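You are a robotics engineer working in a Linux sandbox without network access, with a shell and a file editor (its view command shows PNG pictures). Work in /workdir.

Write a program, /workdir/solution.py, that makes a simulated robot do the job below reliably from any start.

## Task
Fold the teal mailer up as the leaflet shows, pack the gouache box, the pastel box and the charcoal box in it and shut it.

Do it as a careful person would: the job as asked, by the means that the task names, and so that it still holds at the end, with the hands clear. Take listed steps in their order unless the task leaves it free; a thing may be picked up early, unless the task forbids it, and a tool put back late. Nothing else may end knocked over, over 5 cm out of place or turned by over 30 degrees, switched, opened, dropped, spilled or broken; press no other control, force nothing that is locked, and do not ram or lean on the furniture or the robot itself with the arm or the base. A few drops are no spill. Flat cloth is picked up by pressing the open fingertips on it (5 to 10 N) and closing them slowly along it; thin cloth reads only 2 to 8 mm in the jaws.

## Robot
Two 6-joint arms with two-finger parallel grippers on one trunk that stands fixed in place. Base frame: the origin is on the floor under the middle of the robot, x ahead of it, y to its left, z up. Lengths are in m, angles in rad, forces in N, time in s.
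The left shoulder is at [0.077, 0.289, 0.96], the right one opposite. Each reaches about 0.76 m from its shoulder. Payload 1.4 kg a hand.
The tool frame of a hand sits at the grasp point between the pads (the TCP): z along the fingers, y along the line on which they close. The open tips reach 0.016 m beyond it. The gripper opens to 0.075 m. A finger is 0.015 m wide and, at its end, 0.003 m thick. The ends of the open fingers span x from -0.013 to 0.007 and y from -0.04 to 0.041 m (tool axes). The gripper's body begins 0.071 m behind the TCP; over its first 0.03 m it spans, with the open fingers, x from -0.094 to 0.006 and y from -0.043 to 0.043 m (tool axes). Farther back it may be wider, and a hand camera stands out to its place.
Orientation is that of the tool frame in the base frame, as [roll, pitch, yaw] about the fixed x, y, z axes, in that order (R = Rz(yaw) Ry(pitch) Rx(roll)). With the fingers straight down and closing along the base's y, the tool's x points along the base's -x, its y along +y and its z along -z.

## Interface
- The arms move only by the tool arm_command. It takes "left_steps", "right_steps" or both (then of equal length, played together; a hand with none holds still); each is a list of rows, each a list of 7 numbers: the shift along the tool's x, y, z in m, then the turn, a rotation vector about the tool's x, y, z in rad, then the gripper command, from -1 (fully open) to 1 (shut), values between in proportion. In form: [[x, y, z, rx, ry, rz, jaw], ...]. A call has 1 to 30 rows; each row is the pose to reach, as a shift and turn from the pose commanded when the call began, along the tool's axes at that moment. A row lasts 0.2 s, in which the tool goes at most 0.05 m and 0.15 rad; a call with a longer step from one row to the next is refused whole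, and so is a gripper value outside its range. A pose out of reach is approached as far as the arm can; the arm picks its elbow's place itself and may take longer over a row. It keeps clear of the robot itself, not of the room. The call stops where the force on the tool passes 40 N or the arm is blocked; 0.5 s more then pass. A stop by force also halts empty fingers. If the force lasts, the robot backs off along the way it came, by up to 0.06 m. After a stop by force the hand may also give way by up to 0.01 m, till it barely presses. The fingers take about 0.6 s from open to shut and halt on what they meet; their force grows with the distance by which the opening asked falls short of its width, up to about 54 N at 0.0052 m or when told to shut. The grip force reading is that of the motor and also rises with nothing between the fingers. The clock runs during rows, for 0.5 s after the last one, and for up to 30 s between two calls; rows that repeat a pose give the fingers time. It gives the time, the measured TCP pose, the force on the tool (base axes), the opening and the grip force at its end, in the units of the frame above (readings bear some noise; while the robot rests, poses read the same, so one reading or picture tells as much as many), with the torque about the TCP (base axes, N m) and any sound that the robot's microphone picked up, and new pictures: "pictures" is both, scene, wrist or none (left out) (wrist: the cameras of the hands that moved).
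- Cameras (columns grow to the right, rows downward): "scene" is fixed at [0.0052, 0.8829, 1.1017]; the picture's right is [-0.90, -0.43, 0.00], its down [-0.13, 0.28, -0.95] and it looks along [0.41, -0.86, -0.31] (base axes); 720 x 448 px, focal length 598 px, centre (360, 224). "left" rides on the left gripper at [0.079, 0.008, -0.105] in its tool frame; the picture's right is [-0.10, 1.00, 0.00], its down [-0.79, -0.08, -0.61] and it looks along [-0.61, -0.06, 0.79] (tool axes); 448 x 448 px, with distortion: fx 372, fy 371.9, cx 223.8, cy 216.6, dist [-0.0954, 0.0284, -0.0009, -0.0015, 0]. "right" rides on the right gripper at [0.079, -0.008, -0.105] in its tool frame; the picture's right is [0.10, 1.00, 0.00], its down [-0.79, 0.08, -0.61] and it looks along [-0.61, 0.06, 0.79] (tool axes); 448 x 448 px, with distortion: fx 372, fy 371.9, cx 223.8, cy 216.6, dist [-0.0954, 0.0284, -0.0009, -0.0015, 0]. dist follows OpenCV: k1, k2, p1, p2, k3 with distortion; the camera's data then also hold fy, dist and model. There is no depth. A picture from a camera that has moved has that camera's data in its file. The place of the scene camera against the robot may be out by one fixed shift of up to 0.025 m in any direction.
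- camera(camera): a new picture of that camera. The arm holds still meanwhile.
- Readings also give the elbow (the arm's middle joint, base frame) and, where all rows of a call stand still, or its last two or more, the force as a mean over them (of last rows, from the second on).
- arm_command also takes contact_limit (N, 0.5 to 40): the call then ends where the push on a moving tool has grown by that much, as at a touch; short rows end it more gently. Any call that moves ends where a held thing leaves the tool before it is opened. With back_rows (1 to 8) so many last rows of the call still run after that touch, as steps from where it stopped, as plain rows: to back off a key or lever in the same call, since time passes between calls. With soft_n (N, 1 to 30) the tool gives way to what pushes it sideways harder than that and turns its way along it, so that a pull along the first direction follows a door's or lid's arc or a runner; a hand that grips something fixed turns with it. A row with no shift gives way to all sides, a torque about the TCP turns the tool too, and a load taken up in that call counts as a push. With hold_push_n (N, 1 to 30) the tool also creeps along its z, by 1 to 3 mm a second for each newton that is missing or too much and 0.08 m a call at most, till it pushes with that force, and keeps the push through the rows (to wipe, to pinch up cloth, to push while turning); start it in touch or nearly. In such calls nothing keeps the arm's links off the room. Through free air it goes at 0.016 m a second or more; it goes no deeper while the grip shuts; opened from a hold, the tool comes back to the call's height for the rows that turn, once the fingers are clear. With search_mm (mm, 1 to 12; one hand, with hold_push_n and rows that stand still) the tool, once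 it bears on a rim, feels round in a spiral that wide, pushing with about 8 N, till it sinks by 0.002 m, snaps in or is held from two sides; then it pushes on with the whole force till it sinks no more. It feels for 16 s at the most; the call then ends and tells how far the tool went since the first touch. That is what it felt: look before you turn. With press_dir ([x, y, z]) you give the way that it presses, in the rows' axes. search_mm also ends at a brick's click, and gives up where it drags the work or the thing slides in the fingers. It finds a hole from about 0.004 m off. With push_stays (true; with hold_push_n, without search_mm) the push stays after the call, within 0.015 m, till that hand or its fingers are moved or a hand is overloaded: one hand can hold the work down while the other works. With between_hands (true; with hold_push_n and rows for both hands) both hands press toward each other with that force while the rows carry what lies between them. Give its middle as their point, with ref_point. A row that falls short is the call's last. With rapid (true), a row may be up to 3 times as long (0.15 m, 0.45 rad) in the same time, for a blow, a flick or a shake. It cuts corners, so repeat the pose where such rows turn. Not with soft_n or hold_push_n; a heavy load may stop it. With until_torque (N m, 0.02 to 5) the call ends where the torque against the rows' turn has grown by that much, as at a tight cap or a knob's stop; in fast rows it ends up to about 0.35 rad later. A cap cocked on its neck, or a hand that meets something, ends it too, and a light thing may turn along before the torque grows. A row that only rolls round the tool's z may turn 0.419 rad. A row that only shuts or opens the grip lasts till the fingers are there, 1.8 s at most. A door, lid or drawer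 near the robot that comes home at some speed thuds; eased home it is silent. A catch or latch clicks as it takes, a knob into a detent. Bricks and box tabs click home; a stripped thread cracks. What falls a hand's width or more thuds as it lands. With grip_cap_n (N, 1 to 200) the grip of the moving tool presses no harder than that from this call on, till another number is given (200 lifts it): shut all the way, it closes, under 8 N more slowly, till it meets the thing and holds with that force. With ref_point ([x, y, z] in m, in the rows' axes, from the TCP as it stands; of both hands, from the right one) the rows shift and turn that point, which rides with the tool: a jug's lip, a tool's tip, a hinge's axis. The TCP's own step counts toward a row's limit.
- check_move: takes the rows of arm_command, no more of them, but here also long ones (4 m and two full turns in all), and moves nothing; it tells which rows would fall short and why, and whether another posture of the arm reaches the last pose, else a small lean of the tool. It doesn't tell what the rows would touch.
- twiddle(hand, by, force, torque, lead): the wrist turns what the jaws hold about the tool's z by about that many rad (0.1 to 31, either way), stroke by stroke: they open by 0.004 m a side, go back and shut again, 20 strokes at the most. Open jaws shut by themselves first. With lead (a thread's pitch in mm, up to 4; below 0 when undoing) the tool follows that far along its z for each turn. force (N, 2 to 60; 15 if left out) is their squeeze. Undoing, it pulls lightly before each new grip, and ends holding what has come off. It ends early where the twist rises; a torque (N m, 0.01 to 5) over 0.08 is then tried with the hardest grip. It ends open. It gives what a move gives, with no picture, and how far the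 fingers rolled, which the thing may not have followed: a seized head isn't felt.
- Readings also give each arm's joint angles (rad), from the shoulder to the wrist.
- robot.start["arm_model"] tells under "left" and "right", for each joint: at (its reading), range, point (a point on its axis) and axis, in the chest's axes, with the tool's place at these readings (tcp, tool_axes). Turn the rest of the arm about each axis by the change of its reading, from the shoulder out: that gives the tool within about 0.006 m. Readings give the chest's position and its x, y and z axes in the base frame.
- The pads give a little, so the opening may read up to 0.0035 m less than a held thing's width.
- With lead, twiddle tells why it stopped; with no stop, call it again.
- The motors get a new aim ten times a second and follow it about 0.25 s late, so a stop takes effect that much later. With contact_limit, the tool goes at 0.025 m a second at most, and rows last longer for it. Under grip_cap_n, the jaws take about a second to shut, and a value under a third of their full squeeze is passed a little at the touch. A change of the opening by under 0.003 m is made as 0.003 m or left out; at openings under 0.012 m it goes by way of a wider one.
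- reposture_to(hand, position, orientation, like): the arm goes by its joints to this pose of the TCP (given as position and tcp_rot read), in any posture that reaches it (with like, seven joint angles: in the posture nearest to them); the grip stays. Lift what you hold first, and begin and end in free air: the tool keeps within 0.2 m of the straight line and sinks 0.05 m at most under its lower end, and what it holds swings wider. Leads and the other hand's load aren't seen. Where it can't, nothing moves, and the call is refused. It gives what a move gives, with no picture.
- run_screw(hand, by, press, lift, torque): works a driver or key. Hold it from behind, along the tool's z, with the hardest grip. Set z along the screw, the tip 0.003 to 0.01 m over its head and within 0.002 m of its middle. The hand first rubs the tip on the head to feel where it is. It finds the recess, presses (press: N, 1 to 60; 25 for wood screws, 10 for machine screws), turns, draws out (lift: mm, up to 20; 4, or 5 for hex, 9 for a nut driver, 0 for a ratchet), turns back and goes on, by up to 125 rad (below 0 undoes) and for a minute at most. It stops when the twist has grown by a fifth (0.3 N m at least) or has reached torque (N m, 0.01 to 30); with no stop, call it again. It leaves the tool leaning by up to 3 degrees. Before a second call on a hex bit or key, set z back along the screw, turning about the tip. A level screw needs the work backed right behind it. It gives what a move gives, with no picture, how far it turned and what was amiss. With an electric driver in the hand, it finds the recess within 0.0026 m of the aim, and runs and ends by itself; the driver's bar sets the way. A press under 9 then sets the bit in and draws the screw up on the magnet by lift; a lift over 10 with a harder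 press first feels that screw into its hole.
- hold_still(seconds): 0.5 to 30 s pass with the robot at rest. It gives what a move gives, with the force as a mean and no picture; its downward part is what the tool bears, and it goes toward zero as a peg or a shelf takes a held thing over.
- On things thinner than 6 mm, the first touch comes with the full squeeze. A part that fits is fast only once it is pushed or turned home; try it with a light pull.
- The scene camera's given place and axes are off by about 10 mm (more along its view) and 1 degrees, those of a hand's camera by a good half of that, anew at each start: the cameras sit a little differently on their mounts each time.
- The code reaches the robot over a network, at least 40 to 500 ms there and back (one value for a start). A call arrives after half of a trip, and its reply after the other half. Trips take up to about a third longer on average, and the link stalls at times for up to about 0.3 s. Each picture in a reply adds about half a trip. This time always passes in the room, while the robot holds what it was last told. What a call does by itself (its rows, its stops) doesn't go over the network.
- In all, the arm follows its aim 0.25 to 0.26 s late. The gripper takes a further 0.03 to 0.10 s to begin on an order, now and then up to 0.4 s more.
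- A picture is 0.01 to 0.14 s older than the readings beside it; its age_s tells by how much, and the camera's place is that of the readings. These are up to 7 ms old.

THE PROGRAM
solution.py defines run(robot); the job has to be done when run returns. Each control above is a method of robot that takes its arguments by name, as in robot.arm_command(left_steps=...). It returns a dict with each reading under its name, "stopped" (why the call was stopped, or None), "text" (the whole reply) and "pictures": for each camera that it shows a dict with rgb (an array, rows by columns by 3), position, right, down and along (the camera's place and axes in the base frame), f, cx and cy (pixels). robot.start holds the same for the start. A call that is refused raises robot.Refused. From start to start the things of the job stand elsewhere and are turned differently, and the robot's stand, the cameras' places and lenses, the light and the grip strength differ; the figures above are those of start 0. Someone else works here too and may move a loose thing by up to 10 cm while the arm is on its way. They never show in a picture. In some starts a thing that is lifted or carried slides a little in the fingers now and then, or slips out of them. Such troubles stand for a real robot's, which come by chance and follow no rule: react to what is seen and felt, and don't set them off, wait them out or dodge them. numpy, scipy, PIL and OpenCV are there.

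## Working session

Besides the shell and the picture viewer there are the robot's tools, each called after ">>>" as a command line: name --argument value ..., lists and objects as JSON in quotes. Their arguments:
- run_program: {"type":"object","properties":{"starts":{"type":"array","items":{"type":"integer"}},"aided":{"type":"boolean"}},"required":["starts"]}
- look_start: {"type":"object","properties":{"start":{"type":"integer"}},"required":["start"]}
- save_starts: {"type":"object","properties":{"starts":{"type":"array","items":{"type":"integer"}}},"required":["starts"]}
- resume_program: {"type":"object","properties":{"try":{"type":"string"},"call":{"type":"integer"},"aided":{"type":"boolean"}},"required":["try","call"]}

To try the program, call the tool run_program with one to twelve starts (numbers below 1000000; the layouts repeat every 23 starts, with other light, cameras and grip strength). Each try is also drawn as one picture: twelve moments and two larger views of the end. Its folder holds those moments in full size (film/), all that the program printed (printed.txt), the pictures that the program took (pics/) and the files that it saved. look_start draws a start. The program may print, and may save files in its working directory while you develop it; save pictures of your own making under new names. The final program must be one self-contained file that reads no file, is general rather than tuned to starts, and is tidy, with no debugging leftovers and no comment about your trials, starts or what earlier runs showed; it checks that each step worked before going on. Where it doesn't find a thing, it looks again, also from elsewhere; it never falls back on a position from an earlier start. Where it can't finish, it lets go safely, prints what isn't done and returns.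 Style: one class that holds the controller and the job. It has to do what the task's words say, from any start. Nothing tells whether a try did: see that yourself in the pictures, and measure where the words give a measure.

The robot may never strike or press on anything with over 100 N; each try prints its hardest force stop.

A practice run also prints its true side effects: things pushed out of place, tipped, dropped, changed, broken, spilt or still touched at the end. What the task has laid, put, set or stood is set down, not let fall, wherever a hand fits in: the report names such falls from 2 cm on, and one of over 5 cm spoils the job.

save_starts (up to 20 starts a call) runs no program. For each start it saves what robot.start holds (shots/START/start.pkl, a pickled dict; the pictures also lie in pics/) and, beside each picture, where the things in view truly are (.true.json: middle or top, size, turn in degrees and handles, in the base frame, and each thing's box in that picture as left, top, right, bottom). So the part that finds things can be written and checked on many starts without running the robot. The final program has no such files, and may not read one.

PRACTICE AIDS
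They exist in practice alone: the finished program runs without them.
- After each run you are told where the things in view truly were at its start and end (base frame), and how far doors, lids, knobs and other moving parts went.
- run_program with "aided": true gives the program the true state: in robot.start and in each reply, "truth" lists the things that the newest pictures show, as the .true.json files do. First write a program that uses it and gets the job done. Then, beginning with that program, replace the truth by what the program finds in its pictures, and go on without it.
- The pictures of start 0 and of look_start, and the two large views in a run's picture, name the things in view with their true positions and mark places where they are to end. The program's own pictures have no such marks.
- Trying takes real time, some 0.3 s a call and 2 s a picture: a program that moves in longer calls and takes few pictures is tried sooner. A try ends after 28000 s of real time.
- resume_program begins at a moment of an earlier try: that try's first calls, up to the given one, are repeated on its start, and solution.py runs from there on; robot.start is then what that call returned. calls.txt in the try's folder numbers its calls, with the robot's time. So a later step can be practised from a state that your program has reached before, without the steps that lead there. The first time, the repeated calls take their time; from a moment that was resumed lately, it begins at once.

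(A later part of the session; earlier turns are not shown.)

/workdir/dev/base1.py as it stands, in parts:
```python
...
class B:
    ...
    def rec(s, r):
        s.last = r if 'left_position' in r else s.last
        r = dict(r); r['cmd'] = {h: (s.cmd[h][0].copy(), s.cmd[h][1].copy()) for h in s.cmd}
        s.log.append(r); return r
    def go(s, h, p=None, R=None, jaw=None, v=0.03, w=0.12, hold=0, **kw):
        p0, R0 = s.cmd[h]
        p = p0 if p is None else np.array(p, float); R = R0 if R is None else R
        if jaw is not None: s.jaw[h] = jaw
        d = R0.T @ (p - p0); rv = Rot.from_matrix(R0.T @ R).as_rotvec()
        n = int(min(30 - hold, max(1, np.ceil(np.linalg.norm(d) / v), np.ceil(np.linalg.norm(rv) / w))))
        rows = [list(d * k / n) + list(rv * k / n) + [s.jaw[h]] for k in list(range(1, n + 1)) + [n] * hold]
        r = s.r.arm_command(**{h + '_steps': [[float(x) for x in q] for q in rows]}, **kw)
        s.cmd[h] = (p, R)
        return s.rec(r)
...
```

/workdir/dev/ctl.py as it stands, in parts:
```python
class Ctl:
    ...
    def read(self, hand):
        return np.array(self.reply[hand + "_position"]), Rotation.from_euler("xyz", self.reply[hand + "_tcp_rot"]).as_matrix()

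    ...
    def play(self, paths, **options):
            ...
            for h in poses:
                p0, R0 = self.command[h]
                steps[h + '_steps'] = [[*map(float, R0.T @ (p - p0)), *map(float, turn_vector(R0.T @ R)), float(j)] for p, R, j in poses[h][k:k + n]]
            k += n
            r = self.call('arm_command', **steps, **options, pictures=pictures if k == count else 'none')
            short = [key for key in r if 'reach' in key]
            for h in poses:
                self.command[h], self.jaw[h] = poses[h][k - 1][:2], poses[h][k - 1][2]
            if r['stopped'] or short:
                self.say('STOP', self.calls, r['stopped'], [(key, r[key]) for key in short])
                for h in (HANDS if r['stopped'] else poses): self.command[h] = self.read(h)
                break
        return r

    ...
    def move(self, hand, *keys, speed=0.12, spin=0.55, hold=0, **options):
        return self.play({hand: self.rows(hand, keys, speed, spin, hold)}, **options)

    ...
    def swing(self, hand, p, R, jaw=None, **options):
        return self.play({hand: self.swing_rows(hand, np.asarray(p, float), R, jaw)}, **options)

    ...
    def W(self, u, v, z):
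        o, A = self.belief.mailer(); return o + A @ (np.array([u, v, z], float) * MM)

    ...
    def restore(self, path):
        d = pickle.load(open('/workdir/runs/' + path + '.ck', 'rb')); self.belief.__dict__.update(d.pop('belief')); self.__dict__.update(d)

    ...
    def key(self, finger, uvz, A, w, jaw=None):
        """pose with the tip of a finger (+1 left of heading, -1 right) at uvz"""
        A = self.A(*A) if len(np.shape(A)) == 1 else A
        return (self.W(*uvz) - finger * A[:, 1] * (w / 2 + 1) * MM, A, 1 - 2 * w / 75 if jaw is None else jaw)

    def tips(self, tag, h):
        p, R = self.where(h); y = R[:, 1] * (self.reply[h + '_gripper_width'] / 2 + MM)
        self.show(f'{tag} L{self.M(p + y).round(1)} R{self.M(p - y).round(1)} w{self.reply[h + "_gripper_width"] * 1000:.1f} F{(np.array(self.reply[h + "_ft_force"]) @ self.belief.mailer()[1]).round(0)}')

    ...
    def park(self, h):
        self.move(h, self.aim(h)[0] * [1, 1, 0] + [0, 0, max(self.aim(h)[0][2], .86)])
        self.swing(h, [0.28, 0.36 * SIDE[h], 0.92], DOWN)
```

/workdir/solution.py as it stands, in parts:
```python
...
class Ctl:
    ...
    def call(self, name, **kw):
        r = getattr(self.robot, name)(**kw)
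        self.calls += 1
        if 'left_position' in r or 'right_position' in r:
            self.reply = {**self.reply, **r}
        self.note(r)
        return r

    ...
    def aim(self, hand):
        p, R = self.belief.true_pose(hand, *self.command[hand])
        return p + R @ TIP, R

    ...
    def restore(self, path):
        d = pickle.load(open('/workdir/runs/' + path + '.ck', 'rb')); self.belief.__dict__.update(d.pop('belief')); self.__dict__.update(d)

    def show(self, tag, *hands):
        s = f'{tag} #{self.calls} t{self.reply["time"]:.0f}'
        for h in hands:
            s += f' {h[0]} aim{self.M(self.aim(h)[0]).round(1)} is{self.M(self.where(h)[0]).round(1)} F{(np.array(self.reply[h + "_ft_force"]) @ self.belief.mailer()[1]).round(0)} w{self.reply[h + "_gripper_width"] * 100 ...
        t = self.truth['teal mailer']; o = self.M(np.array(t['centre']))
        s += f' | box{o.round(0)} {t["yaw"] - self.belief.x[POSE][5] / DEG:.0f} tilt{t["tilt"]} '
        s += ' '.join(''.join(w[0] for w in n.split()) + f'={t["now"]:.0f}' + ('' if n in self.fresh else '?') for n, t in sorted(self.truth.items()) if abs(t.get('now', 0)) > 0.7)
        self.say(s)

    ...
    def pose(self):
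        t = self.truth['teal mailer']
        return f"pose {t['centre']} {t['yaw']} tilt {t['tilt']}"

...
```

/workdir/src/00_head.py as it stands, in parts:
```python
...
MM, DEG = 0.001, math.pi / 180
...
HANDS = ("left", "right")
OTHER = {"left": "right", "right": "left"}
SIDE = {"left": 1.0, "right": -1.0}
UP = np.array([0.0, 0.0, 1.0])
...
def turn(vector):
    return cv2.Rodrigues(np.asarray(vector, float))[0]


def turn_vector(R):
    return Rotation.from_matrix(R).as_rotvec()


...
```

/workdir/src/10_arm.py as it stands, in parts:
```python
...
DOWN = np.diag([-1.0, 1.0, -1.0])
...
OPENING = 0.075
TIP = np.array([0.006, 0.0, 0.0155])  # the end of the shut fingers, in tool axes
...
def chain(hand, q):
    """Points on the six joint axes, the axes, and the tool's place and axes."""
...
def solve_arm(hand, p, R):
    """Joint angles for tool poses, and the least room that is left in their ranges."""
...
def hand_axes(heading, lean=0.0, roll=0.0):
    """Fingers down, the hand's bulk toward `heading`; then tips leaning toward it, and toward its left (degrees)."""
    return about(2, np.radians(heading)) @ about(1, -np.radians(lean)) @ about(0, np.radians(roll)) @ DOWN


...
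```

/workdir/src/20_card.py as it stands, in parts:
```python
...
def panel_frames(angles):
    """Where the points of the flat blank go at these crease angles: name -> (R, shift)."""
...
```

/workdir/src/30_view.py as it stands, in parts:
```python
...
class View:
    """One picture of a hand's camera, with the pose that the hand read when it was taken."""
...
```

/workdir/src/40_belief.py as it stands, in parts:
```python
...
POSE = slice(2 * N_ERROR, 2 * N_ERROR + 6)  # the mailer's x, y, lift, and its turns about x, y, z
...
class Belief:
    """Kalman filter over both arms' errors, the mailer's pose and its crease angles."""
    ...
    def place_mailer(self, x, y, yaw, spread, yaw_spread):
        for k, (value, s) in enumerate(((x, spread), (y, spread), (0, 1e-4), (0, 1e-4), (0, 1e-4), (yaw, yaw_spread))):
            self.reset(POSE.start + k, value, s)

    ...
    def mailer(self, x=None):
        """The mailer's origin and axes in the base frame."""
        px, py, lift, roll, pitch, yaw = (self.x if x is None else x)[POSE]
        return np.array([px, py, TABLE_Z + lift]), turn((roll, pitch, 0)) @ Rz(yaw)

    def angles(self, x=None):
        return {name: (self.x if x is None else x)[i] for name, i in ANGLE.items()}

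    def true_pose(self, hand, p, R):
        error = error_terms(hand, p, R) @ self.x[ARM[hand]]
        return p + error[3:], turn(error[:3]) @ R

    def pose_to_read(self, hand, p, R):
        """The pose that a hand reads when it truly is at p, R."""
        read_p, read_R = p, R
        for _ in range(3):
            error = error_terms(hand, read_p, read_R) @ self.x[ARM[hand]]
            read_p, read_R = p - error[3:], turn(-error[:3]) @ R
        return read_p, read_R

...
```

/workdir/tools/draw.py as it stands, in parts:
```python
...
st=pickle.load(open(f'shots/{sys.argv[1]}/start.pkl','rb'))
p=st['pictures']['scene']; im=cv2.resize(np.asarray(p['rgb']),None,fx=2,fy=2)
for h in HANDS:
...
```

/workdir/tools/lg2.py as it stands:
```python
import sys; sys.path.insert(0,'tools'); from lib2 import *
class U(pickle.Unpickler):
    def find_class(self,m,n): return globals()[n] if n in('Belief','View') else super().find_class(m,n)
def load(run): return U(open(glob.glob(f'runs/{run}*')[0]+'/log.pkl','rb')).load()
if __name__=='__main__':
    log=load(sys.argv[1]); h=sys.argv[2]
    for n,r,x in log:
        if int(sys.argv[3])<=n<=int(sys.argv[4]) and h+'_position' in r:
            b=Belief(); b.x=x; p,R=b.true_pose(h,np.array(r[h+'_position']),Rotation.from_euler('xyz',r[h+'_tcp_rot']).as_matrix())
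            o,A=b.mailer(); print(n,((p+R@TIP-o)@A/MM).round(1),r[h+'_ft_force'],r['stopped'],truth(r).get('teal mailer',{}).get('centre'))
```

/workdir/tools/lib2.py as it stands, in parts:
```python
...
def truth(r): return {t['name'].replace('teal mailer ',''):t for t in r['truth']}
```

>>> resume_program --try "023_start1" --call 87 --aided true

```text
start 1: the program ran to its end; ended at 190 s after 24 calls; force stops 0; side effects: gift box is still touched; picture: runs/027_start1/film.png
truly, at the start (base frame, m): teal mailer middle [0.419, 0.068, 0.741], turned -85.0 degrees; gouache box middle [0.509, -0.245, 0.748], turned -118.0 degrees; teal mailer inside top [0.423, 0.069, 0.743], turned -85.0 degrees; pastel box middle [0.284, -0.202, 0.748], turned 100.0 degrees; charcoal box middle [0.386, -0.265, 0.748], turned -82.0 degrees; teal mailer front wall middle [0.328, 0.06, 0.741], turned to 0.0 degrees (shut 90.0, open 0.0); teal mailer right inner wall middle [0.439, -0.136, 0.741], turned to 0.0 degrees (shut 90.0, open 0.0); teal mailer right front ear middle [0.34, -0.061, 0.741], turned to -0.0 degrees (shut 90.0, open 0.0); teal mailer right wall top middle [0.435, -0.1, 0.741], turned to 0.0 degrees (shut 90.0, open 0.0); teal mailer left front ear middle [0.317, 0.18, 0.741], turned to -0.0 degrees (shut 90.0, open 0.0); teal mailer right outer wall middle [0.432, -0.063, 0.741], turned to -0.0 degrees (shut 90.0, open 0.0); teal mailer left outer wall middle [0.407, 0.2, 0.741], turned to -0.0 degrees (shut 90.0, open 0.0); teal mailer right back ear middle [0.522, -0.044, 0.741], turned to 0.0 degrees (shut 90.0, open 0.0); teal mailer left wall top middle [0.404, 0.236, 0.741], turned to 0.0 degrees (shut 90.0, open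 0.0); teal mailer back wall middle [0.512, 0.077, 0.741], turned to -0.0 degrees (shut 90.0, open 0.0); leaflet middle [0.694, -0.328, 0.873], turned -90.0 degrees
truly, at the end (base frame, m): teal mailer middle [0.413, 0.044, 0.741], turned -39.0 degrees; gouache box middle [0.509, -0.245, 0.748], turned -118.0 degrees; teal mailer inside top [0.416, 0.047, 0.743], turned -39.0 degrees; pastel box middle [0.284, -0.202, 0.748], turned 100.0 degrees; charcoal box middle [0.386, -0.265, 0.748], turned -82.0 degrees; teal mailer left front ear middle [0.262, 0.05, 0.742], turned to 0.2 degrees (shut 90.0, open 0.0); teal mailer front wall middle [0.355, -0.027, 0.742], turned to 0.2 degrees (shut 90.0, open 0.0); teal mailer left outer wall middle [0.311, 0.128, 0.742], turned to 0.1 degrees (shut 90.0, open 0.0); teal mailer left wall top middle [0.283, 0.151, 0.742], turned to -0.1 degrees (shut 90.0, open 0.0); teal mailer left inner wall middle [0.255, 0.174, 0.742], turned to 0.0 degrees (shut 90.0, open 0.0); teal mailer left back ear middle [0.378, 0.191, 0.742], turned to 0.1 degrees (shut 90.0, open 0.0); teal mailer back wall middle [0.472, 0.115, 0.742], turned to -0.0 degrees (shut 90.0, open 0.0); teal mailer right front ear middle [0.449, -0.104, 0.742], turned to 0.0 degrees (shut 90.0, open 0.0); teal mailer right outer wall middle [0.515, -0.04, 0.742], turned to 0.0 degrees (shut 90.0, open 0.0); teal mailer right wall top middle [0.544, -0.063, 0.742], turned to 0.1 degrees (shut 90.0, open 0.0); teal mailer right back ear middle [0.565, 0.037, 0.742], turned to 0.2 degrees (shut 90.0, open 0.0)
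truly, parts that move: teal mailer front wall turns from 90 (shut) to 0 (open) degrees: 0 at the start, 0 to 0.2 on the way, 0.2 at the end; teal mailer right inner wall turns from 90 (shut) to 0 (open) degrees: 0 at the start, 0 to 0 on the way, 0 at the end; teal mailer right front ear turns from 90 (shut) to 0 (open) degrees: -0 at the start, -0 to -0 on the way, 0 at the end; teal mailer right wall top turns from 90 (shut) to 0 (open) degrees: 0 at the start, 0 to 0.1 on the way, 0.1 at the end; teal mailer left front ear turns from 90 (shut) to 0 (open) degrees: -0 at the start, -0 to 0.2 on the way, 0.2 at the end; teal mailer right outer wall turns from 90 (shut) to 0 (open) degrees: -0 at the start, -0 to 0.2 on the way, 0 at the end; teal mailer left outer wall turns from 90 (shut) to 0 (open) degrees: -0 at the start, -0 to 0.2 on the way, 0.1 at the end; teal mailer right back ear turns from 90 (shut) to 0 (open) degrees: 0 at the start, 0 to 0.2 on the way, 0.2 at the end
checkpoint b 110
```

```bash
cd /workdir && cat $(ls -d runs/* | tail -1)/log.txt
```

```text
B L[  80.6 -125.2   29.4] R[  87.3 -145.5    5.7] w29.9 F[-0. -2.  2.] #89 t154 | box[0. 0. 2.] 0 tilt0 
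press L[-78.3 -55.2   2.4] R[ -78.3 -131.7   -0.5] w74.5 F[-5.  1. 15.] #92 t160 | box[0. 0. 2.] 0 tilt0 
grip g6.9 L[-78.  -55.2   2. ] R[ -77.7 -127.8   -0.3] w70.6 F[ 0. -4. 15.] #93 t162 | box[-0. -1.  2.] 1 tilt0 
lift g0.2 L[-76.7 -64.    2.3] R[-76.5 -99.6   9.4] w34.3 F[ 3.  2. 14.] #94 t165 | box[ 1. -2.  2.] 1 tilt0 
under L[ 81.8 -91.2  29.1] R[  88.5 -111.4    5.3] w29.9 F[-1. -1.  2.] #95 t167 | box[ 1. -9.  2.] 2 tilt0 
up L[ 80.8 -87.7  31.5] R[  87.3 -108.2    7.9] w29.9 F[-0.  0. -2.] #96 t168 | box[ 1. -9.  2.] 2 tilt0 
open L[-75.1 -68.8   2.2] R[ -74.6 -144.9    5.6] w74.1 F[ 2. -2. 14.] #97 t169 | box[ 1. -9.  2.] 2 tilt0 
t25 L[ 81.  -86.3  39.9] R[  87.5 -106.8   16.3] w29.9 F[-0.  0. -3.] #98 t170 | box[ 1. -9.  2.] 2 tilt0 
t45 L[ 80.8 -77.1  54.6] R[ 87.4 -97.5  31. ] w29.9 F[ 0. -0. -0.] #99 t171 | box[ 1. -9.  2.] 2 tilt0 
t65 L[ 81.3 -64.1  65.1] R[ 87.8 -84.4  41.4] w29.9 F[ 2.  4. -5.] #100 t172 | box[ 1. -9.  2.] 2 tilt0 
back L[  93.3 -148.1   61.2] R[  99.8 -168.4   37.4] w29.9 F[ 1.  2. -2.] #101 t174 | box[ 1. -9.  2.] 2 tilt0 
A L[-75.1 -68.6   2.1] R[ -74.6 -144.8    5.4] w74.3 F[-1. -3. 14.] #101 t174 | box[ 1. -9.  2.] 2 tilt0 
w50 L[-74.6 -69.9   2.4] R[ -74.6 -121.1    4.3] w49.2 F[-1. -3. 12.] #104 t180 | box[ 1. -9.  2.] 2 tilt0 
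w30 L[-74.6 -71.    2.3] R[ -74.5 -102.7    3.7] w29.7 F[ 1. -5. 12.] #105 t181 | box[  1. -11.   2.] 2 tilt0 
w12 L[-74.2 -71.7   2. ] R[-74.1 -85.4   2.8] w11.7 F[-0. -4. 13.] #106 t182 | box[  1. -11.   2.] 2 tilt0 
shut g44.2 L[-73.5 -72.5   2.4] R[-73.5 -74.5   2.5] w0.0 F[ 0. -2. 13.] #107 t184 | box[  1. -12.   2.] 2 tilt0 
a10 L[-73.5 -72.1   2.4] R[-73.5 -74.    2.8] w0.0 F[ 3. -3.  9.] #108 t185 | box[  1. -12.   2.] 2 tilt0 
a20 L[-73.6 -72.1   1.9] R[-73.6 -73.9   2.7] w0.0 F[-3. -2.  9.] #109 t186 | box[  1. -12.   2.] 2 tilt0 
back L[-73.6 -72.4   2.2] R[-73.6 -74.4   2.3] w0.0 F[-4. -1. 13.] #110 t188 | box[  1. -12.   2.] 2 tilt0 
checkpoint b 110
open L[-73.  -62.9   3.3] R[-73.1 -89.6   4.9] w24.8 F[ 2. -3.  7.] #111 t190 | box[ 2. -8.  2.] 2 tilt0 
```

```bash
cd /workdir && python3 - <<'F'
s=open('dev/ctl.py').read()
s=s.replace("""            if r['stopped'] or short:""","""            if not (r['stopped'] or short): self.log[-1][1]['cmd'] = dict(self.command)
            if r['stopped'] or short:""")
open('dev/ctl.py','w').write(s)
F
cat > dev/e19.py <<'F'
def exp(c):
    c.restore('023_start1/a')
    h = 'left'; name = 'front wall'
    K = lambda z, tilt, w, jaw=None, v=-54: c.key(1, (-50, v, z), (0, 2, -tilt), w, jaw)
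    c.swing(h, *K(40, -2.8, 75))
    c.move(h, K(10, -2.8, 75), hold=1)
    c.move(h, K(-15, -2.8, 75), speed=0.03, hold=1); c.tips('press', h)
    c.move(h, K(-15, -2.8, 68), hold=1); c.tips(f'near g{c.reply[h + "_grasp_force"]}', h)
    c.move(h, K(-45, -1.5, 68), speed=0.04, hold=1); c.tips(f'deep g{c.reply[h + "_grasp_force"]}', h)
    c.move(h, K(-45, -1.5, 68, 1), hold=1, grip_cap_n=18); c.tips(f'grip g{c.reply[h + "_grasp_force"]}', h)
    for a in (6, 14, 22, 30, 38, 46):
        c.move(h, K(-45, a, 68, 1), spin=0.4); c.tips(f'a{a} g{c.reply[h + "_grasp_force"]}', h)
        if c.reply[h + '_gripper_width'] < .052: break
    c.move(h, K(-25, a, 75), grip_cap_n=200); c.tips('open', h)
    c.move(h, K(60, a, 75))
    for h in HANDS:
        for A, d in (((0, 2, 0), (.02, 0)), ((50, 20, 10), (0, .03)), ((-40, 25, -20), (-.03, .02))):
            c.park(OTHER[h]); R = hand_axes(A[0] - 30 * SIDE[h], *A[1:]); p = c.W(30 - 60 * SIDE[h], 20, 0)
            c.swing(h, p + .07 * UP, R, jaw=.9); c.move(h, p + .012 * UP); c.move(h, p - .025 * UP, speed=.03); c.move(h, p - .025 * UP + [*d, 0], speed=.05); c.move(h, p + .07 * UP)
F
./mk dev/push.py dev/e19.py
```

```text
(no output)
```

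>>> resume_program --try "023_start1" --call 87 --aided true

```text
start 1: the program ran to its end; ended at 215 s after 38 calls; force stops 0; side effects: none; picture: runs/028_start1/film.png
truly, at the start (base frame, m): teal mailer middle [0.419, 0.068, 0.741], turned -85.0 degrees; gouache box middle [0.509, -0.245, 0.748], turned -118.0 degrees; teal mailer inside top [0.423, 0.069, 0.743], turned -85.0 degrees; pastel box middle [0.284, -0.202, 0.748], turned 100.0 degrees; charcoal box middle [0.386, -0.265, 0.748], turned -82.0 degrees; teal mailer front wall middle [0.328, 0.06, 0.741], turned to 0.0 degrees (shut 90.0, open 0.0); teal mailer right inner wall middle [0.439, -0.136, 0.741], turned to 0.0 degrees (shut 90.0, open 0.0); teal mailer right front ear middle [0.34, -0.061, 0.741], turned to -0.0 degrees (shut 90.0, open 0.0); teal mailer right wall top middle [0.435, -0.1, 0.741], turned to 0.0 degrees (shut 90.0, open 0.0); teal mailer left front ear middle [0.317, 0.18, 0.741], turned to -0.0 degrees (shut 90.0, open 0.0); teal mailer right outer wall middle [0.432, -0.063, 0.741], turned to -0.0 degrees (shut 90.0, open 0.0); teal mailer left outer wall middle [0.407, 0.2, 0.741], turned to -0.0 degrees (shut 90.0, open 0.0); teal mailer right back ear middle [0.522, -0.044, 0.741], turned to 0.0 degrees (shut 90.0, open 0.0); teal mailer left wall top middle [0.404, 0.236, 0.741], turned to 0.0 degrees (shut 90.0, open 0.0); teal mailer back wall middle [0.512, 0.077, 0.741], turned to -0.0 degrees (shut 90.0, open 0.0); leaflet middle [0.694, -0.328, 0.873], turned -90.0 degrees
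truly, at the end (base frame, m): teal mailer middle [0.414, 0.052, 0.742], turned -40.0 degrees; gouache box middle [0.509, -0.245, 0.748], turned -118.0 degrees; teal mailer inside top [0.417, 0.055, 0.743], turned -40.0 degrees; pastel box middle [0.284, -0.202, 0.748], turned 100.0 degrees; charcoal box middle [0.386, -0.265, 0.748], turned -82.0 degrees; violet segment middle [0.309, 0.479, 0.752], turned -101.0 degrees; green segment middle [0.379, 0.479, 0.752], turned 94.0 degrees; teal mailer left inner wall middle [0.257, 0.184, 0.742], turned to 0.1 degrees (shut 90.0, open 0.0); teal mailer left back ear middle [0.38, 0.199, 0.742], turned to 0.0 degrees (shut 90.0, open 0.0); teal mailer left lid wing middle [0.447, 0.264, 0.742], turned to 0.0 degrees (shut 90.0, open 0.0); teal mailer left wall top middle [0.285, 0.16, 0.742], turned to -0.1 degrees (shut 90.0, open 0.0); vermilion segment middle [0.311, 0.567, 0.753], turned 79.0 degrees; teal mailer left outer wall middle [0.313, 0.137, 0.742], turned to 0.0 degrees (shut 90.0, open 0.0); red segment middle [0.379, 0.567, 0.752], turned 93.0 degrees; orange triangle middle [0.485, 0.481, 0.752], turned 0.0 degrees; violet triangle middle [0.485, 0.556, 0.752], turned 0.0 degrees
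truly, parts that move: teal mailer front wall turns from 90 (shut) to 0 (open) degrees: 0 at the start, 0 to 43.5 on the way, 14.7 at the end; teal mailer right inner wall turns from 90 (shut) to 0 (open) degrees: 0 at the start, 0 to 0 on the way, 0 at the end; teal mailer right front ear turns from 90 (shut) to 0 (open) degrees: -0 at the start, -0 to -0 on the way, 0 at the end; teal mailer right wall top turns from 90 (shut) to 0 (open) degrees: 0 at the start, 0 to 0.1 on the way, 0.1 at the end; teal mailer left front ear turns from 90 (shut) to 0 (open) degrees: -0 at the start, -0 to -0 on the way, 0 at the end; teal mailer right outer wall turns from 90 (shut) to 0 (open) degrees: -0 at the start, -0 to 0.1 on the way, 0 at the end; teal mailer left outer wall turns from 90 (shut) to 0 (open) degrees: -0 at the start, -0 to 0.2 on the way, 0 at the end; teal mailer right back ear turns from 90 (shut) to 0 (open) degrees: 0 at the start, 0 to 0.1 on the way, 0.1 at the end
EXC
```

```bash
cd /workdir && cat $(ls -d runs/* | tail -1)/log.txt; cat > tools/kp.py <<'F'
from lg2 import *
D=[]
for n,r,x in load(sys.argv[1]):
    if 'cmd' not in r: continue
    for h in HANDS:
        p,R=np.array(r[h+'_position']),Rotation.from_euler('xyz',r[h+'_tcp_rot']).as_matrix()
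        q=solve_arm(h,p,R)[0]; qc=solve_arm(h,*r['cmd'][h])[0]; P,A,_,_=chain(h,q)
        tau=np.cross(A,p-P)@r[h+'_ft_force']+A@r[h+'_wrist_torque']
        D.append((q-qc,tau,h=='left'))
dq=np.array([d[0] for d in D]); tau=np.array([d[1] for d in D]); L=np.array([d[2] for d in D])
for m in (L,~L):
  for j in range(6):
    k,b=np.polyfit(dq[m,j],tau[m,j],1); print(j,round(k,1),round(b,2),'res',np.std(tau[m,j]-k*dq[m,j]-b).round(3),'range',np.percentile(tau[m,j],[2,25,75,98]).round(2))
F
python3 tools/kp.py 028
```

```text
press L[-48.8 -54.4   3.8] R[ -48.8 -131.3    0.5] w75.0 F[-4.  1.  9.] #90 t155 | box[0. 0. 2.] 0 tilt0 
near g1.2 L[-48.4 -57.8   3.1] R[ -48.3 -127.9    0.5] w68.1 F[-0. -0.  8.] #91 t156 | box[-0. -1.  2.] 0 tilt0 
deep g0.9 L[-48.5 -57.8   1. ] R[ -48.4 -127.8   -1.4] w68.1 F[-5. -3. 20.] #92 t158 | box[-0. -1.  2.] 0 tilt0 
grip g15.1 L[-48.5 -58.3   1. ] R[ -48.4 -127.4   -1.2] w67.2 F[-3. -2. 21.] #93 t164 | box[-0. -1.  2.] 0 tilt0 
a6 g16.9 L[-48.5 -58.4   1. ] R[ -48.5 -127.     7.2] w66.9 F[-0. -2. 22.] #94 t166 | box[-0. -1.  1.] 0 tilt0 fw=7
a14 g14.5 L[-48.2 -58.2   1.1] R[ -48.2 -124.8   17.3] w66.5 F[-1. -1. 21.] #95 t167 | box[-0. -1.  1.] 0 tilt0 fw=16
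a22 g16.3 L[-48.3 -62.4   1. ] R[ -48.5 -122.8   27. ] w63.7 F[-7.  1. 21.] #96 t168 | box[-0. -1.  1.] 0 tilt0 fw=25
a30 g15.7 L[-48.2 -61.9   1.1] R[ -48.4 -117.3   36.3] w63.7 F[-7. -0. 20.] #97 t170 | box[-0. -1.  1.] 0 tilt0 fw=34
a38 g15.2 L[-48.2 -61.8   1.2] R[ -48.3 -110.9   44.6] w63.5 F[-2.  3. 18.] #98 t171 | box[-0. -1.  1.] 1 tilt0 fw=44
STOP 99 stopped in row 2 (left hand): the held thing left the tool; the commanded pose is now the measured one []
a46 g0.1 L[-48.5 -69.8   9. ] R[-46.3 -97.3  44.3] w42.8 F[-5. -2.  3.] #99 t173 | box[ 0. -4.  2.] 1 tilt0 fw=18
open L[-46.8 -67.7   2.8] R[ -46.2 -116.1   61.6] w74.1 F[-2.  0. 10.] #100 t174 | box[ 0. -4.  2.] 1 tilt0 fw=14
Traceback (most recent call last):
  File "solution.py", line 758, in run
    try: exp(c)
         ~~~^^^
  File "solution.py", line 752, in exp
    c.swing(h, p + .07 * UP, R, jaw=.9); c.move(h, p + .012 * UP); c.move(h, p - .025 * UP, speed=.03); c.move(h, p - .025 * UP + [*d, 0], speed=.05); c.move(h, p + .07 * UP)
    ~~~~~~~^^^^^^^^^^^^^^^^^^^^^^^^^^^^
  File "solution.py", line 580, in swing
    return self.play({hand: self.swing_rows(hand, np.asarray(p, float), R, jaw)}, **options)
           ~~~~~~~~~^^^^^^^^^^^^^^^^^^^^^^^^^^^^^^^^^^^^^^^^^^^^^^^^^^^^^^^^^^^^^^^^^^^^^^^^
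  File "solution.py", line 531, in play
    raise RuntimeError(f'{h} out of reach row {np.argmin(m)} of {len(m)} {solve_arm(h, *poses[h][int(np.argmin(m))][:2])}')
RuntimeError: right out of reach row 12 of 13 (array([ 0.606,  1.368, -1.331, -0.133,  0.019, -0.087]), np.float64(-8.380774951799452e-07))

0 46.1 0.2 res 0.398 range [-1.48 -0.4   0.18  0.55]
1 76.4 0.43 res 0.674 range [-7.5  -4.41  0.05  1.2 ]
2 39.2 -0.87 res 1.092 range [-3.43 -1.75  0.01  2.04]
3 12.7 0.22 res 0.789 range [-1.5  -0.29  1.19  2.44]
4 10.0 -0.18 res 0.16 range [-0.86 -0.24  0.06  0.27]
5 8.4 0.04 res 0.084 range [-0.16 -0.01  0.09  0.28]
0 78.9 -0.08 res 0.115 range [-0.26 -0.03  0.13  0.22]
1 34.1 -0.02 res 0.133 range [-0.18 -0.03  0.12  0.32]
2 -175.5 0.17 res 0.25 range [-0.58 -0.2   0.42  0.66]
3 207.0 -0.22 res 0.185 range [-0.36 -0.16  0.25  0.41]
4 -2.6 0.03 res 0.082 range [-0.16 -0.01  0.09  0.17]
5 21.3 -0.02 res 0.03 range [-0.07 -0.04  0.01  0.05]
```

```bash
cd /workdir
cat > dev/ctl.py <<'F'
from collections import namedtuple
Key = namedtuple('Key', 'tip R width jaw force')   # middle between the fingertips
STIFFNESS = np.array([80, 80, 80, 10, 10, 10.])


def key(finger, uvz, angles, width, jaw=None, push=0.0):
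    R = hand_axes(*angles) if np.ndim(angles) == 1 else angles
    return Key(np.array(uvz, float) * MM - finger * R[:, 1] * (width / 2 + 1) * MM, R, width * MM,
               1 - 2 * width / 75 if jaw is None else jaw, -push * UP if np.ndim(push) == 0 else np.array(push, float))


def moved(k, o, Q):
    return k._replace(tip=o + Q @ k.tip, R=Q @ k.R, force=Q @ k.force)


def arc(name, flat, **angles):
    R, t = panel_frames({k.replace('_', ' '): v * DEG for k, v in angles.items()})[name]
    return (R @ (np.array(flat, float) * MM) + t) / MM


class Ctl:
    def __init__(self, robot):
        self.robot, self.reply = robot, robot.start
        self.belief = Belief()
        self.command = {h: self.read(h) for h in HANDS}
        self.jaw = {h: -1.0 for h in HANDS}
        self.aim = {h: self.where(h) for h in HANDS}
        self.calls = 0
        self.log = []
        self.truth = {}
        self.note(robot.start)
        self.out = open('log.txt', 'w')

    def say(self, *a):
        print(*a, file=self.out, flush=True)

    def note(self, r):
        for t in r.get('truth', []):
            self.truth[t['name'].replace('teal mailer ', '')] = t
        self.fresh = [t['name'].replace('teal mailer ', '') for t in r.get('truth', [])]
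        self.log.append((self.calls, dict(r), self.belief.x.copy()))
        if r.get('sound'): self.say('   sound', r['sound'])

    def call(self, name, **kw):
        r = getattr(self.robot, name)(**kw)
        self.calls += 1
        if 'left_position' in r or 'right_position' in r:
            self.reply = {**self.reply, **r}
        self.note(r)
        return r

    def read(self, hand):
        return np.array(self.reply[hand + "_position"]), Rotation.from_euler("xyz", self.reply[hand + "_tcp_rot"]).as_matrix()

    def where(self, hand):
        p, R = self.belief.true_pose(hand, *self.read(hand))
        return Key(p + R @ TIP, R, self.reply[hand + '_gripper_width'], self.jaw[hand], np.zeros(3))

    def order(self, hand, k):
        p, R = self.belief.pose_to_read(hand, k.tip - k.R @ TIP, k.R)
        q, m = solve_arm(hand, p, R)
        if k.force.any():
            points, axes, _, _ = chain(hand, q)
            q = q + np.cross(axes, p + R @ TIP - points) @ k.force / STIFFNESS
            p, R = chain(hand, q)[2:]
            m = min(m, solve_arm(hand, p, R)[1])
        if m < 0: raise RuntimeError(f'{hand} out of reach {q} {m}')
        return p, R

    def play(self, paths, **options):
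        count = max(map(len, paths.values()))
        paths = {h: rows + rows[-1:] * (count - len(rows)) for h, rows in paths.items()}
        poses = {h: [self.order(h, k) for k in rows] for h, rows in paths.items()}
        pictures = options.pop('pictures', 'none')
        k = 0
        while k < count:
            n = min(30, count - k)
            for h in poses:
                for i in range(n):
                    if np.linalg.norm(turn_vector(self.command[h][1].T @ poses[h][k + i][1])) > 1.6:
                        n = max(i, 1); break
            steps = {}
            for h in poses:
                p0, R0 = self.command[h]
                steps[h + '_steps'] = [[*map(float, R0.T @ (p - p0)), *map(float, turn_vector(R0.T @ R)), float(row.jaw)] for (p, R), row in zip(poses[h][k:k + n], paths[h][k:k + n])]
            k += n
            r = self.call('arm_command', **steps, **options, pictures=pictures if k == count else 'none')
            short = [key for key in r if 'reach' in key]
            for h in poses:
                self.command[h], self.aim[h], self.jaw[h] = poses[h][k - 1], paths[h][k - 1], paths[h][k - 1].jaw
            if r['stopped'] or short:
                self.say('STOP', self.calls, r['stopped'], [(key[:5], r[key][:90]) for key in short])
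                for h in (HANDS if r['stopped'] else poses): self.command[h], self.aim[h] = self.read(h), self.where(h)
                break
        return r

    def rows(self, hand, keys, speed=0.12, spin=0.55, hold=0):
        a, out = self.aim[hand], []
        for b in keys:
            rv = turn_vector(a.R.T @ b.R)
            n = int(np.ceil(5 * max(0.01, np.linalg.norm(b.tip - a.tip) / speed, np.linalg.norm(rv) / spin, np.linalg.norm(b.force - a.force) / 25)))
            for t in np.arange(1, n + 1) / n:
                w = a.width + (b.width - a.width) * t
                out.append(Key(a.tip + (b.tip - a.tip) * t, a.R @ turn(rv * t), w, b.jaw if 1 in (a.jaw, b.jaw) else 1 - 2 * w / OPENING, a.force + (b.force - a.force) * t))
            a = b
        return out + out[-1:] * hold

    def move(self, hand, *keys, speed=0.12, spin=0.55, hold=0, exact=0, **options):
        r = self.play({hand: self.rows(hand, keys, speed, spin, hold)}, **options)
        for _ in range(exact):
            miss = keys[-1].tip - self.where(hand).tip
            if np.linalg.norm(miss) < 0.002: break
            r = self.play({hand: self.rows(hand, [self.aim[hand]._replace(tip=self.aim[hand].tip + miss)], .05)})
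        return r

    def shift(self, hand, d, **kw):
        k = self.aim[hand]
        return self.move(hand, k._replace(tip=k.tip + d, force=np.zeros(3)), **kw)

    def swing(self, hand, goal, **options):
        a, b = solve_arm(hand, *self.command[hand])[0], solve_arm(hand, *self.order(hand, goal))[0]
        p, R = chain(hand, a + (b - a) * np.linspace(0, 1, 21)[:, None])[2:]
        n = int(np.ceil(20 * max(np.linalg.norm(np.diff(p, axis=0), axis=1).max() / 0.04, np.linalg.norm(turn_vector(np.swapaxes(R[:-1], 1, 2) @ R[1:]), axis=1).max() / 0.13)) or 1)
        poses = [self.belief.true_pose(hand, *chain(hand, a + (b - a) * k / n)[2:]) for k in range(1, n + 1)]
        return self.play({hand: [goal._replace(tip=p + R @ TIP, R=R) for p, R in poses]}, **options)

    def view(self, hand, r=None):
        r = r or self.call('camera', camera=hand)
        return View(hand, r['pictures'][hand], *self.read(hand), self.reply[hand + '_gripper_width'])

    def blind(self, v):
        dark = ((v.teal < .15) & (v.light < .33 * np.percentile(v.light, 95))).astype(np.uint8)
        return cv2.dilate(cv2.morphologyEx(dark, cv2.MORPH_OPEN, np.ones((7, 7))), np.ones((3, 3))).astype(np.float32)

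    def K(self, *a, **kw):
        return moved(key(*a, **kw), *self.belief.mailer())

    def M(self, p):
        o, A = self.belief.mailer(); return (p - o) @ A / MM

    def sync(self):
        if 'teal mailer' not in self.fresh: self.call('camera', camera='scene')
        t = self.truth['teal mailer']
        self.belief.place_mailer(*t['centre'][:2], t['yaw'] * DEG, 0.0005, 0.005)

    def checkpoint(self, name):
        pickle.dump({k: (v.__dict__ if k == 'belief' else {h: tuple(x) for h, x in v.items()} if k == 'aim' else v) for k, v in self.__dict__.items() if k not in ('robot', 'log', 'out')}, open(name + '.ck', 'wb'))
        self.say('checkpoint', name, self.calls)

    def restore(self, path):
        d = pickle.load(open('/workdir/runs/' + path + '.ck', 'rb')); self.belief.__dict__.update(d.pop('belief')); self.__dict__.update(d)
        self.aim = {h: Key(*x) for h, x in d['aim'].items()} if 'aim' in d else {h: self.where(h) for h in HANDS}

    def tips(self, tag, *hands):
        s = f'{tag} #{self.calls}'; Q = self.belief.mailer()[1]
        f = lambda v: ','.join(f'{x:.0f}' for x in v)
        for h in hands:
            k = self.where(h); y = k.R[:, 1] * (k.width / 2 + MM)
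            a = Rotation.from_matrix(Q.T @ k.R @ DOWN).as_euler('ZYX', degrees=True) * (1, -1, 1)
            s += f' {h[0]}:' + (f'L{f(self.M(k.tip + y))} R{f(self.M(k.tip - y))}' if k.width > .008 else f(self.M(k.tip))) + f' A{f(a)} w{k.width * 1000:.1f} g{self.reply[h + "_grasp_force"]:.0f} F{f(np.array(self.reply[h + "_ft_force"]) @ Q)}'
        t = self.truth['teal mailer']
        s += f' | {f(self.M(np.array(t["centre"])))} y{t["yaw"] - self.belief.x[POSE][5] / DEG:.0f} t{t["tilt"]} '
        seen = self.__dict__.setdefault('shown', {})
        for n, t in sorted(self.truth.items()):
            if abs(t.get('now', 0) - seen.get(n, 0)) > 0.9:
                s += ''.join(w[0] for w in n.split()) + f'={t["now"]:.0f} '; seen[n] = t['now']
        self.say(s)

    def angle(self, name):
        if name not in self.fresh: self.call('camera', camera='scene')
        return self.truth[name]['now']

    def save(self):
        pickle.dump(self.log, open('log.pkl', 'wb'))

    def pose(self):
        t = self.truth['teal mailer']
        return f"pose {t['centre']} {t['yaw']} tilt {t['tilt']}"

    def park(self, h, up=.86):
        if self.aim[h].tip[2] < up: self.shift(h, UP * (up - self.aim[h].tip[2]))
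        self.swing(h, key(0, (280, 360 * SIDE[h], 920), (0,), self.aim[h].width * 1000))
F
cat > dev/e20.py <<'F'
def exp(c):
    c.restore('023_start1/a')
    h = 'left'; name = 'front wall'
    K = lambda z, tilt, w, jaw=None, v=-54, push=0: c.K(1, (-50, v, z), (0, 2, -tilt), w, jaw, push)
    c.swing(h, K(40, -2.8, 75))
    c.move(h, K(10, -2.8, 75), hold=1)
    c.move(h, K(3, -2.8, 75, push=8), speed=0.03, hold=1); c.tips('press', h)
    c.move(h, K(3, -2.8, 68, v=-57, push=8), hold=1); c.tips('near', h)
    w = 67
    for n in range(4):
        c.move(h, K(3, -1.5, w, v=-57, push=24)); c.tips('deep', h)
        c.move(h, K(3, -1.5, w, 1, v=-57, push=24), hold=1, grip_cap_n=18 if n == 0 else 12); c.tips('grip', h)
        w = c.reply[h + '_gripper_width'] * 1000
        c.move(h, *[K(3, a, w, 1, v=-57, push=24) for a in (10, 20, 32)], spin=0.4); c.tips('roll', h)
        c.move(h, K(3, 32, 75, v=-56, push=15), hold=1, grip_cap_n=200); c.tips('open', h)
        c.move(h, K(3, 16, 75, v=-55, push=12), K(3, 0, 75, v=-55, push=12)); c.tips('back', h)
        a = c.angle(name); w = 66.5 * math.cos(a * DEG) + 5
        if a > 40: break
    for w in (40, 25, 10):
        c.move(h, *[K(3, 0, x, v=-56, push=20) for x in (w + 10, w + 5, w)], speed=.02); c.tips(f'w{w}', h)
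    c.move(h, K(3, 0, 3, 1, v=-56, push=20), hold=2); c.tips('shut', h)
    for a in (18, 24):
        c.move(h, K(3, a, 3, 1, v=-56, push=15), spin=.3); c.tips(f'a{a}', h)
        c.move(h, K(3, 0, 3, 1, v=-56, push=15), spin=.3)
        c.move(h, K(3, 0, 25, v=-46, push=5), hold=2); c.tips('open', h)
        if c.angle(name) > 86: break
        c.move(h, K(3, 0, 3, 1, v=-56, push=5), hold=2)
    c.move(h, K(80, 0, 25, v=-46)); c.park(h); c.sync(); c.tips('end'); c.say(c.pose())
    c.checkpoint('b')
F
./mk dev/e20.py
```

```text
(no output)
```

>>> resume_program --try "023_start1" --call 87 --aided true

```text
start 1: the program ran to its end; ended at 238 s after 39 calls; force stops 0; side effects: none; picture: runs/029_start1/film.png
truly, at the start (base frame, m): teal mailer middle [0.419, 0.068, 0.741], turned -85.0 degrees; gouache box middle [0.509, -0.245, 0.748], turned -118.0 degrees; teal mailer inside top [0.423, 0.069, 0.743], turned -85.0 degrees; pastel box middle [0.284, -0.202, 0.748], turned 100.0 degrees; charcoal box middle [0.386, -0.265, 0.748], turned -82.0 degrees; teal mailer front wall middle [0.328, 0.06, 0.741], turned to 0.0 degrees (shut 90.0, open 0.0); teal mailer right inner wall middle [0.439, -0.136, 0.741], turned to 0.0 degrees (shut 90.0, open 0.0); teal mailer right front ear middle [0.34, -0.061, 0.741], turned to -0.0 degrees (shut 90.0, open 0.0); teal mailer right wall top middle [0.435, -0.1, 0.741], turned to 0.0 degrees (shut 90.0, open 0.0); teal mailer left front ear middle [0.317, 0.18, 0.741], turned to -0.0 degrees (shut 90.0, open 0.0); teal mailer right outer wall middle [0.432, -0.063, 0.741], turned to -0.0 degrees (shut 90.0, open 0.0); teal mailer left outer wall middle [0.407, 0.2, 0.741], turned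 to -0.0 degrees (shut 90.0, open 0.0); teal mailer right back ear middle [0.522, -0.044, 0.741], turned to 0.0 degrees (shut 90.0, open 0.0); teal mailer left wall top middle [0.404, 0.236, 0.741], turned to 0.0 degrees (shut 90.0, open 0.0); teal mailer back wall middle [0.512, 0.077, 0.741], turned to -0.0 degrees (shut 90.0, open 0.0); leaflet middle [0.694, -0.328, 0.873], turned -90.0 degrees
truly, at the end (base frame, m): teal mailer middle [0.429, 0.069, 0.742], turned -42.0 degrees; gouache box middle [0.509, -0.245, 0.748], turned -118.0 degrees; pastel box middle [0.284, -0.202, 0.748], turned 100.0 degrees; charcoal box middle [0.386, -0.265, 0.748], turned -82.0 degrees; violet segment middle [0.309, 0.479, 0.752], turned -101.0 degrees; green segment middle [0.379, 0.479, 0.752], turned 94.0 degrees; teal mailer left inner wall middle [0.277, 0.206, 0.742], turned to -0.1 degrees (shut 90.0, open 0.0); teal mailer left wall top middle [0.304, 0.182, 0.742], turned to -0.2 degrees (shut 90.0, open 0.0); teal mailer left back ear middle [0.4, 0.218, 0.742], turned to 0.5 degrees (shut 90.0, open 0.0); teal mailer left lid wing middle [0.469, 0.281, 0.742], turned to 0.4 degrees (shut 90.0, open 0.0); teal mailer left outer wall middle [0.331, 0.158, 0.742], turned to 0.2 degrees (shut 90.0, open 0.0); vermilion segment middle [0.311, 0.567, 0.753], turned 79.0 degrees; red segment middle [0.379, 0.567, 0.752], turned 93.0 degrees; orange triangle middle [0.485, 0.481, 0.752], turned 0.0 degrees; teal mailer left front ear middle [0.288, 0.094, 0.769], turned to 0.0 degrees (shut 90.0, open 0.0); violet triangle middle [0.485, 0.556, 0.752], turned 0.0 degrees
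truly, parts that move: teal mailer front wall turns from 90 (shut) to 0 (open) degrees: 0 at the start, 0 to 107 on the way, 58.1 at the end; teal mailer right inner wall turns from 90 (shut) to 0 (open) degrees: 0 at the start, 0 to 0 on the way, 0 at the end; teal mailer right front ear turns from 90 (shut) to 0 (open) degrees: -0 at the start, -0 to -0 on the way, -0 at the end; teal mailer right wall top turns from 90 (shut) to 0 (open) degrees: 0 at the start, 0 to 0.1 on the way, -0 at the end; teal mailer left front ear turns from 90 (shut) to 0 (open) degrees: -0 at the start, -0 to -0 on the way, 0 at the end; teal mailer right outer wall turns from 90 (shut) to 0 (open) degrees: -0 at the start, -0 to 0.4 on the way, 0.1 at the end; teal mailer left outer wall turns from 90 (shut) to 0 (open) degrees: -0 at the start, -0 to 0.9 on the way, 0.2 at the end; teal mailer right back ear turns from 90 (shut) to 0 (open) degrees: 0 at the start, 0 to 0.2 on the way, 0.2 at the end
```

```bash
cd /workdir && cat $(ls -d runs/* | tail -1)/log.txt
```

```text
press #90 l:L-51,-55,4 R-51,-132,1 A-0,2,3 w75.0 g0 F0,0,9 | 0,0,2 y0 t0 
near #91 l:L-52,-59,3 R-51,-129,1 A0,2,2 w68.1 g1 F-0,1,8 | -0,-1,2 y0 t0 
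deep #92 l:L-52,-59,1 R-52,-129,-1 A0,2,2 w68.1 g2 F2,-2,22 | -0,-1,2 y0 t0 
grip #93 l:L-52,-59,1 R-52,-128,-1 A0,2,2 w66.9 g15 F1,-2,22 | -0,-1,2 y0 t0 
roll #94 l:L-52,-58,0 R-52,-115,32 A0,1,-29 w63.3 g16 F-0,-5,22 | 0,0,1 y0 t0 fw=32 
open #95 l:L-52,-58,1 R-53,-123,40 A0,1,-31 w74.3 g0 F-2,-2,14 | 0,0,2 y0 t0 fw=10 
back #96 l:L-51,-60,3 R-51,-137,3 A0,2,-1 w74.7 g0 F4,-3,10 | 0,0,2 y0 t0 
deep #97 l:L-52,-61,1 R-52,-135,-1 A0,2,2 w71.5 g0 F2,-4,23 | -0,-1,2 y0 t0 
grip #98 l:L-52,-63,1 R-52,-129,-1 A0,2,2 w63.7 g9 F-0,-2,23 | -0,-3,2 y1 t0 fw=8 
roll #99 l:L-52,-59,0 R-52,-115,33 A0,1,-30 w63.0 g10 F1,-4,23 | -0,-3,1 y0 t0 fw=41 
open #100 l:L-51,-60,2 R-52,-124,42 A0,1,-32 w74.3 g0 F1,-1,14 | -0,-3,2 y0 t0 fw=16 
back #101 l:L-51,-62,3 R-51,-138,4 A0,2,-1 w74.7 g0 F2,-2,10 | -0,-3,2 y0 t0 
deep #102 l:L-52,-63,1 R-52,-133,-1 A-0,2,1 w68.5 g0 F-2,-3,22 | -0,-3,2 y0 t0 fw=14 
grip #103 l:L-52,-64,1 R-52,-128,-1 A0,2,2 w62.8 g15 F1,-3,22 | -0,-3,2 y1 t0 
roll #104 l:L-51,-59,0 R-52,-115,32 A0,2,-30 w61.9 g11 F-0,-5,24 | -0,-3,1 y0 t0 fw=46 
open #105 l:L-51,-60,2 R-52,-125,41 A-0,2,-31 w74.1 g0 F-2,-3,14 | -0,-3,2 y0 t0 fw=18 
back #106 l:L-51,-62,3 R-51,-139,4 A0,2,-1 w74.7 g0 F-5,-1,12 | -0,-3,2 y0 t0 
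deep #107 l:L-51,-63,1 R-51,-132,-1 A0,2,1 w67.2 g0 F0,-2,22 | -0,-3,2 y0 t0 fw=16 
grip #108 l:L-51,-64,1 R-51,-128,-1 A0,2,2 w61.9 g15 F1,-2,23 | -0,-3,2 y0 t0 
roll #109 l:L-51,-59,0 R-52,-114,32 A-0,2,-30 w61.0 g10 F-1,-4,23 | -0,-3,1 y0 t0 fw=49 
open #110 l:L-50,-60,2 R-52,-125,42 A-0,2,-32 w74.3 g0 F2,-2,15 | -0,-3,2 y0 t0 fw=20 
back #111 l:L-50,-62,3 R-50,-139,4 A0,2,-1 w74.7 g0 F-3,-1,11 | -0,-3,2 y0 t0 
w40 #112 l:L-50,-74,8 R-50,-120,10 A-0,2,-2 w44.2 g23 F-2,-6,23 | -0,-1,2 y1 t0 fw=28 
w25 #113 l:L-51,-80,19 R-51,-112,20 A-0,2,-3 w29.4 g28 F1,-7,26 | 1,-1,2 y1 t0 fw=40 
w10 #114 l:L-51,-80,22 R-51,-107,24 A-0,2,-4 w25.5 g50 F-1,-9,28 | 1,-1,2 y1 t0 fw=44 
shut #115 l:L-51,-80,22 R-51,-107,25 A-0,2,-5 w25.5 g50 F-2,-9,28 | 1,-1,2 y1 t0 
STOP 116 stopped in row 6 (left hand): the held thing left the tool; the commanded pose is now the measured one []
a18 #116 l:-51,-54,8 A1,1,-19 w2.1 g56 F1,0,1 | 0,6,3 y1 t1 bw=1 fw=107 
open #118 l:L-51,-47,3 R-51,-74,3 A-0,2,1 w25.1 g0 F2,-1,8 | -0,8,2 y0 t0 bw=-0 fw=69 
a24 #120 l:-51,-51,1 A0,1,-19 w2.3 g57 F-0,-2,20 | 0,7,2 y0 t0 fw=107 
open #122 l:L-50,-47,3 R-50,-74,3 A-0,2,1 w25.1 g1 F-1,0,6 | -0,9,2 y0 t0 fw=68 
end #126 | 0,0,2 y0 t0 fw=58 
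pose [0.429, 0.069, 0.742] -42.0 tilt 0
checkpoint b 126
```

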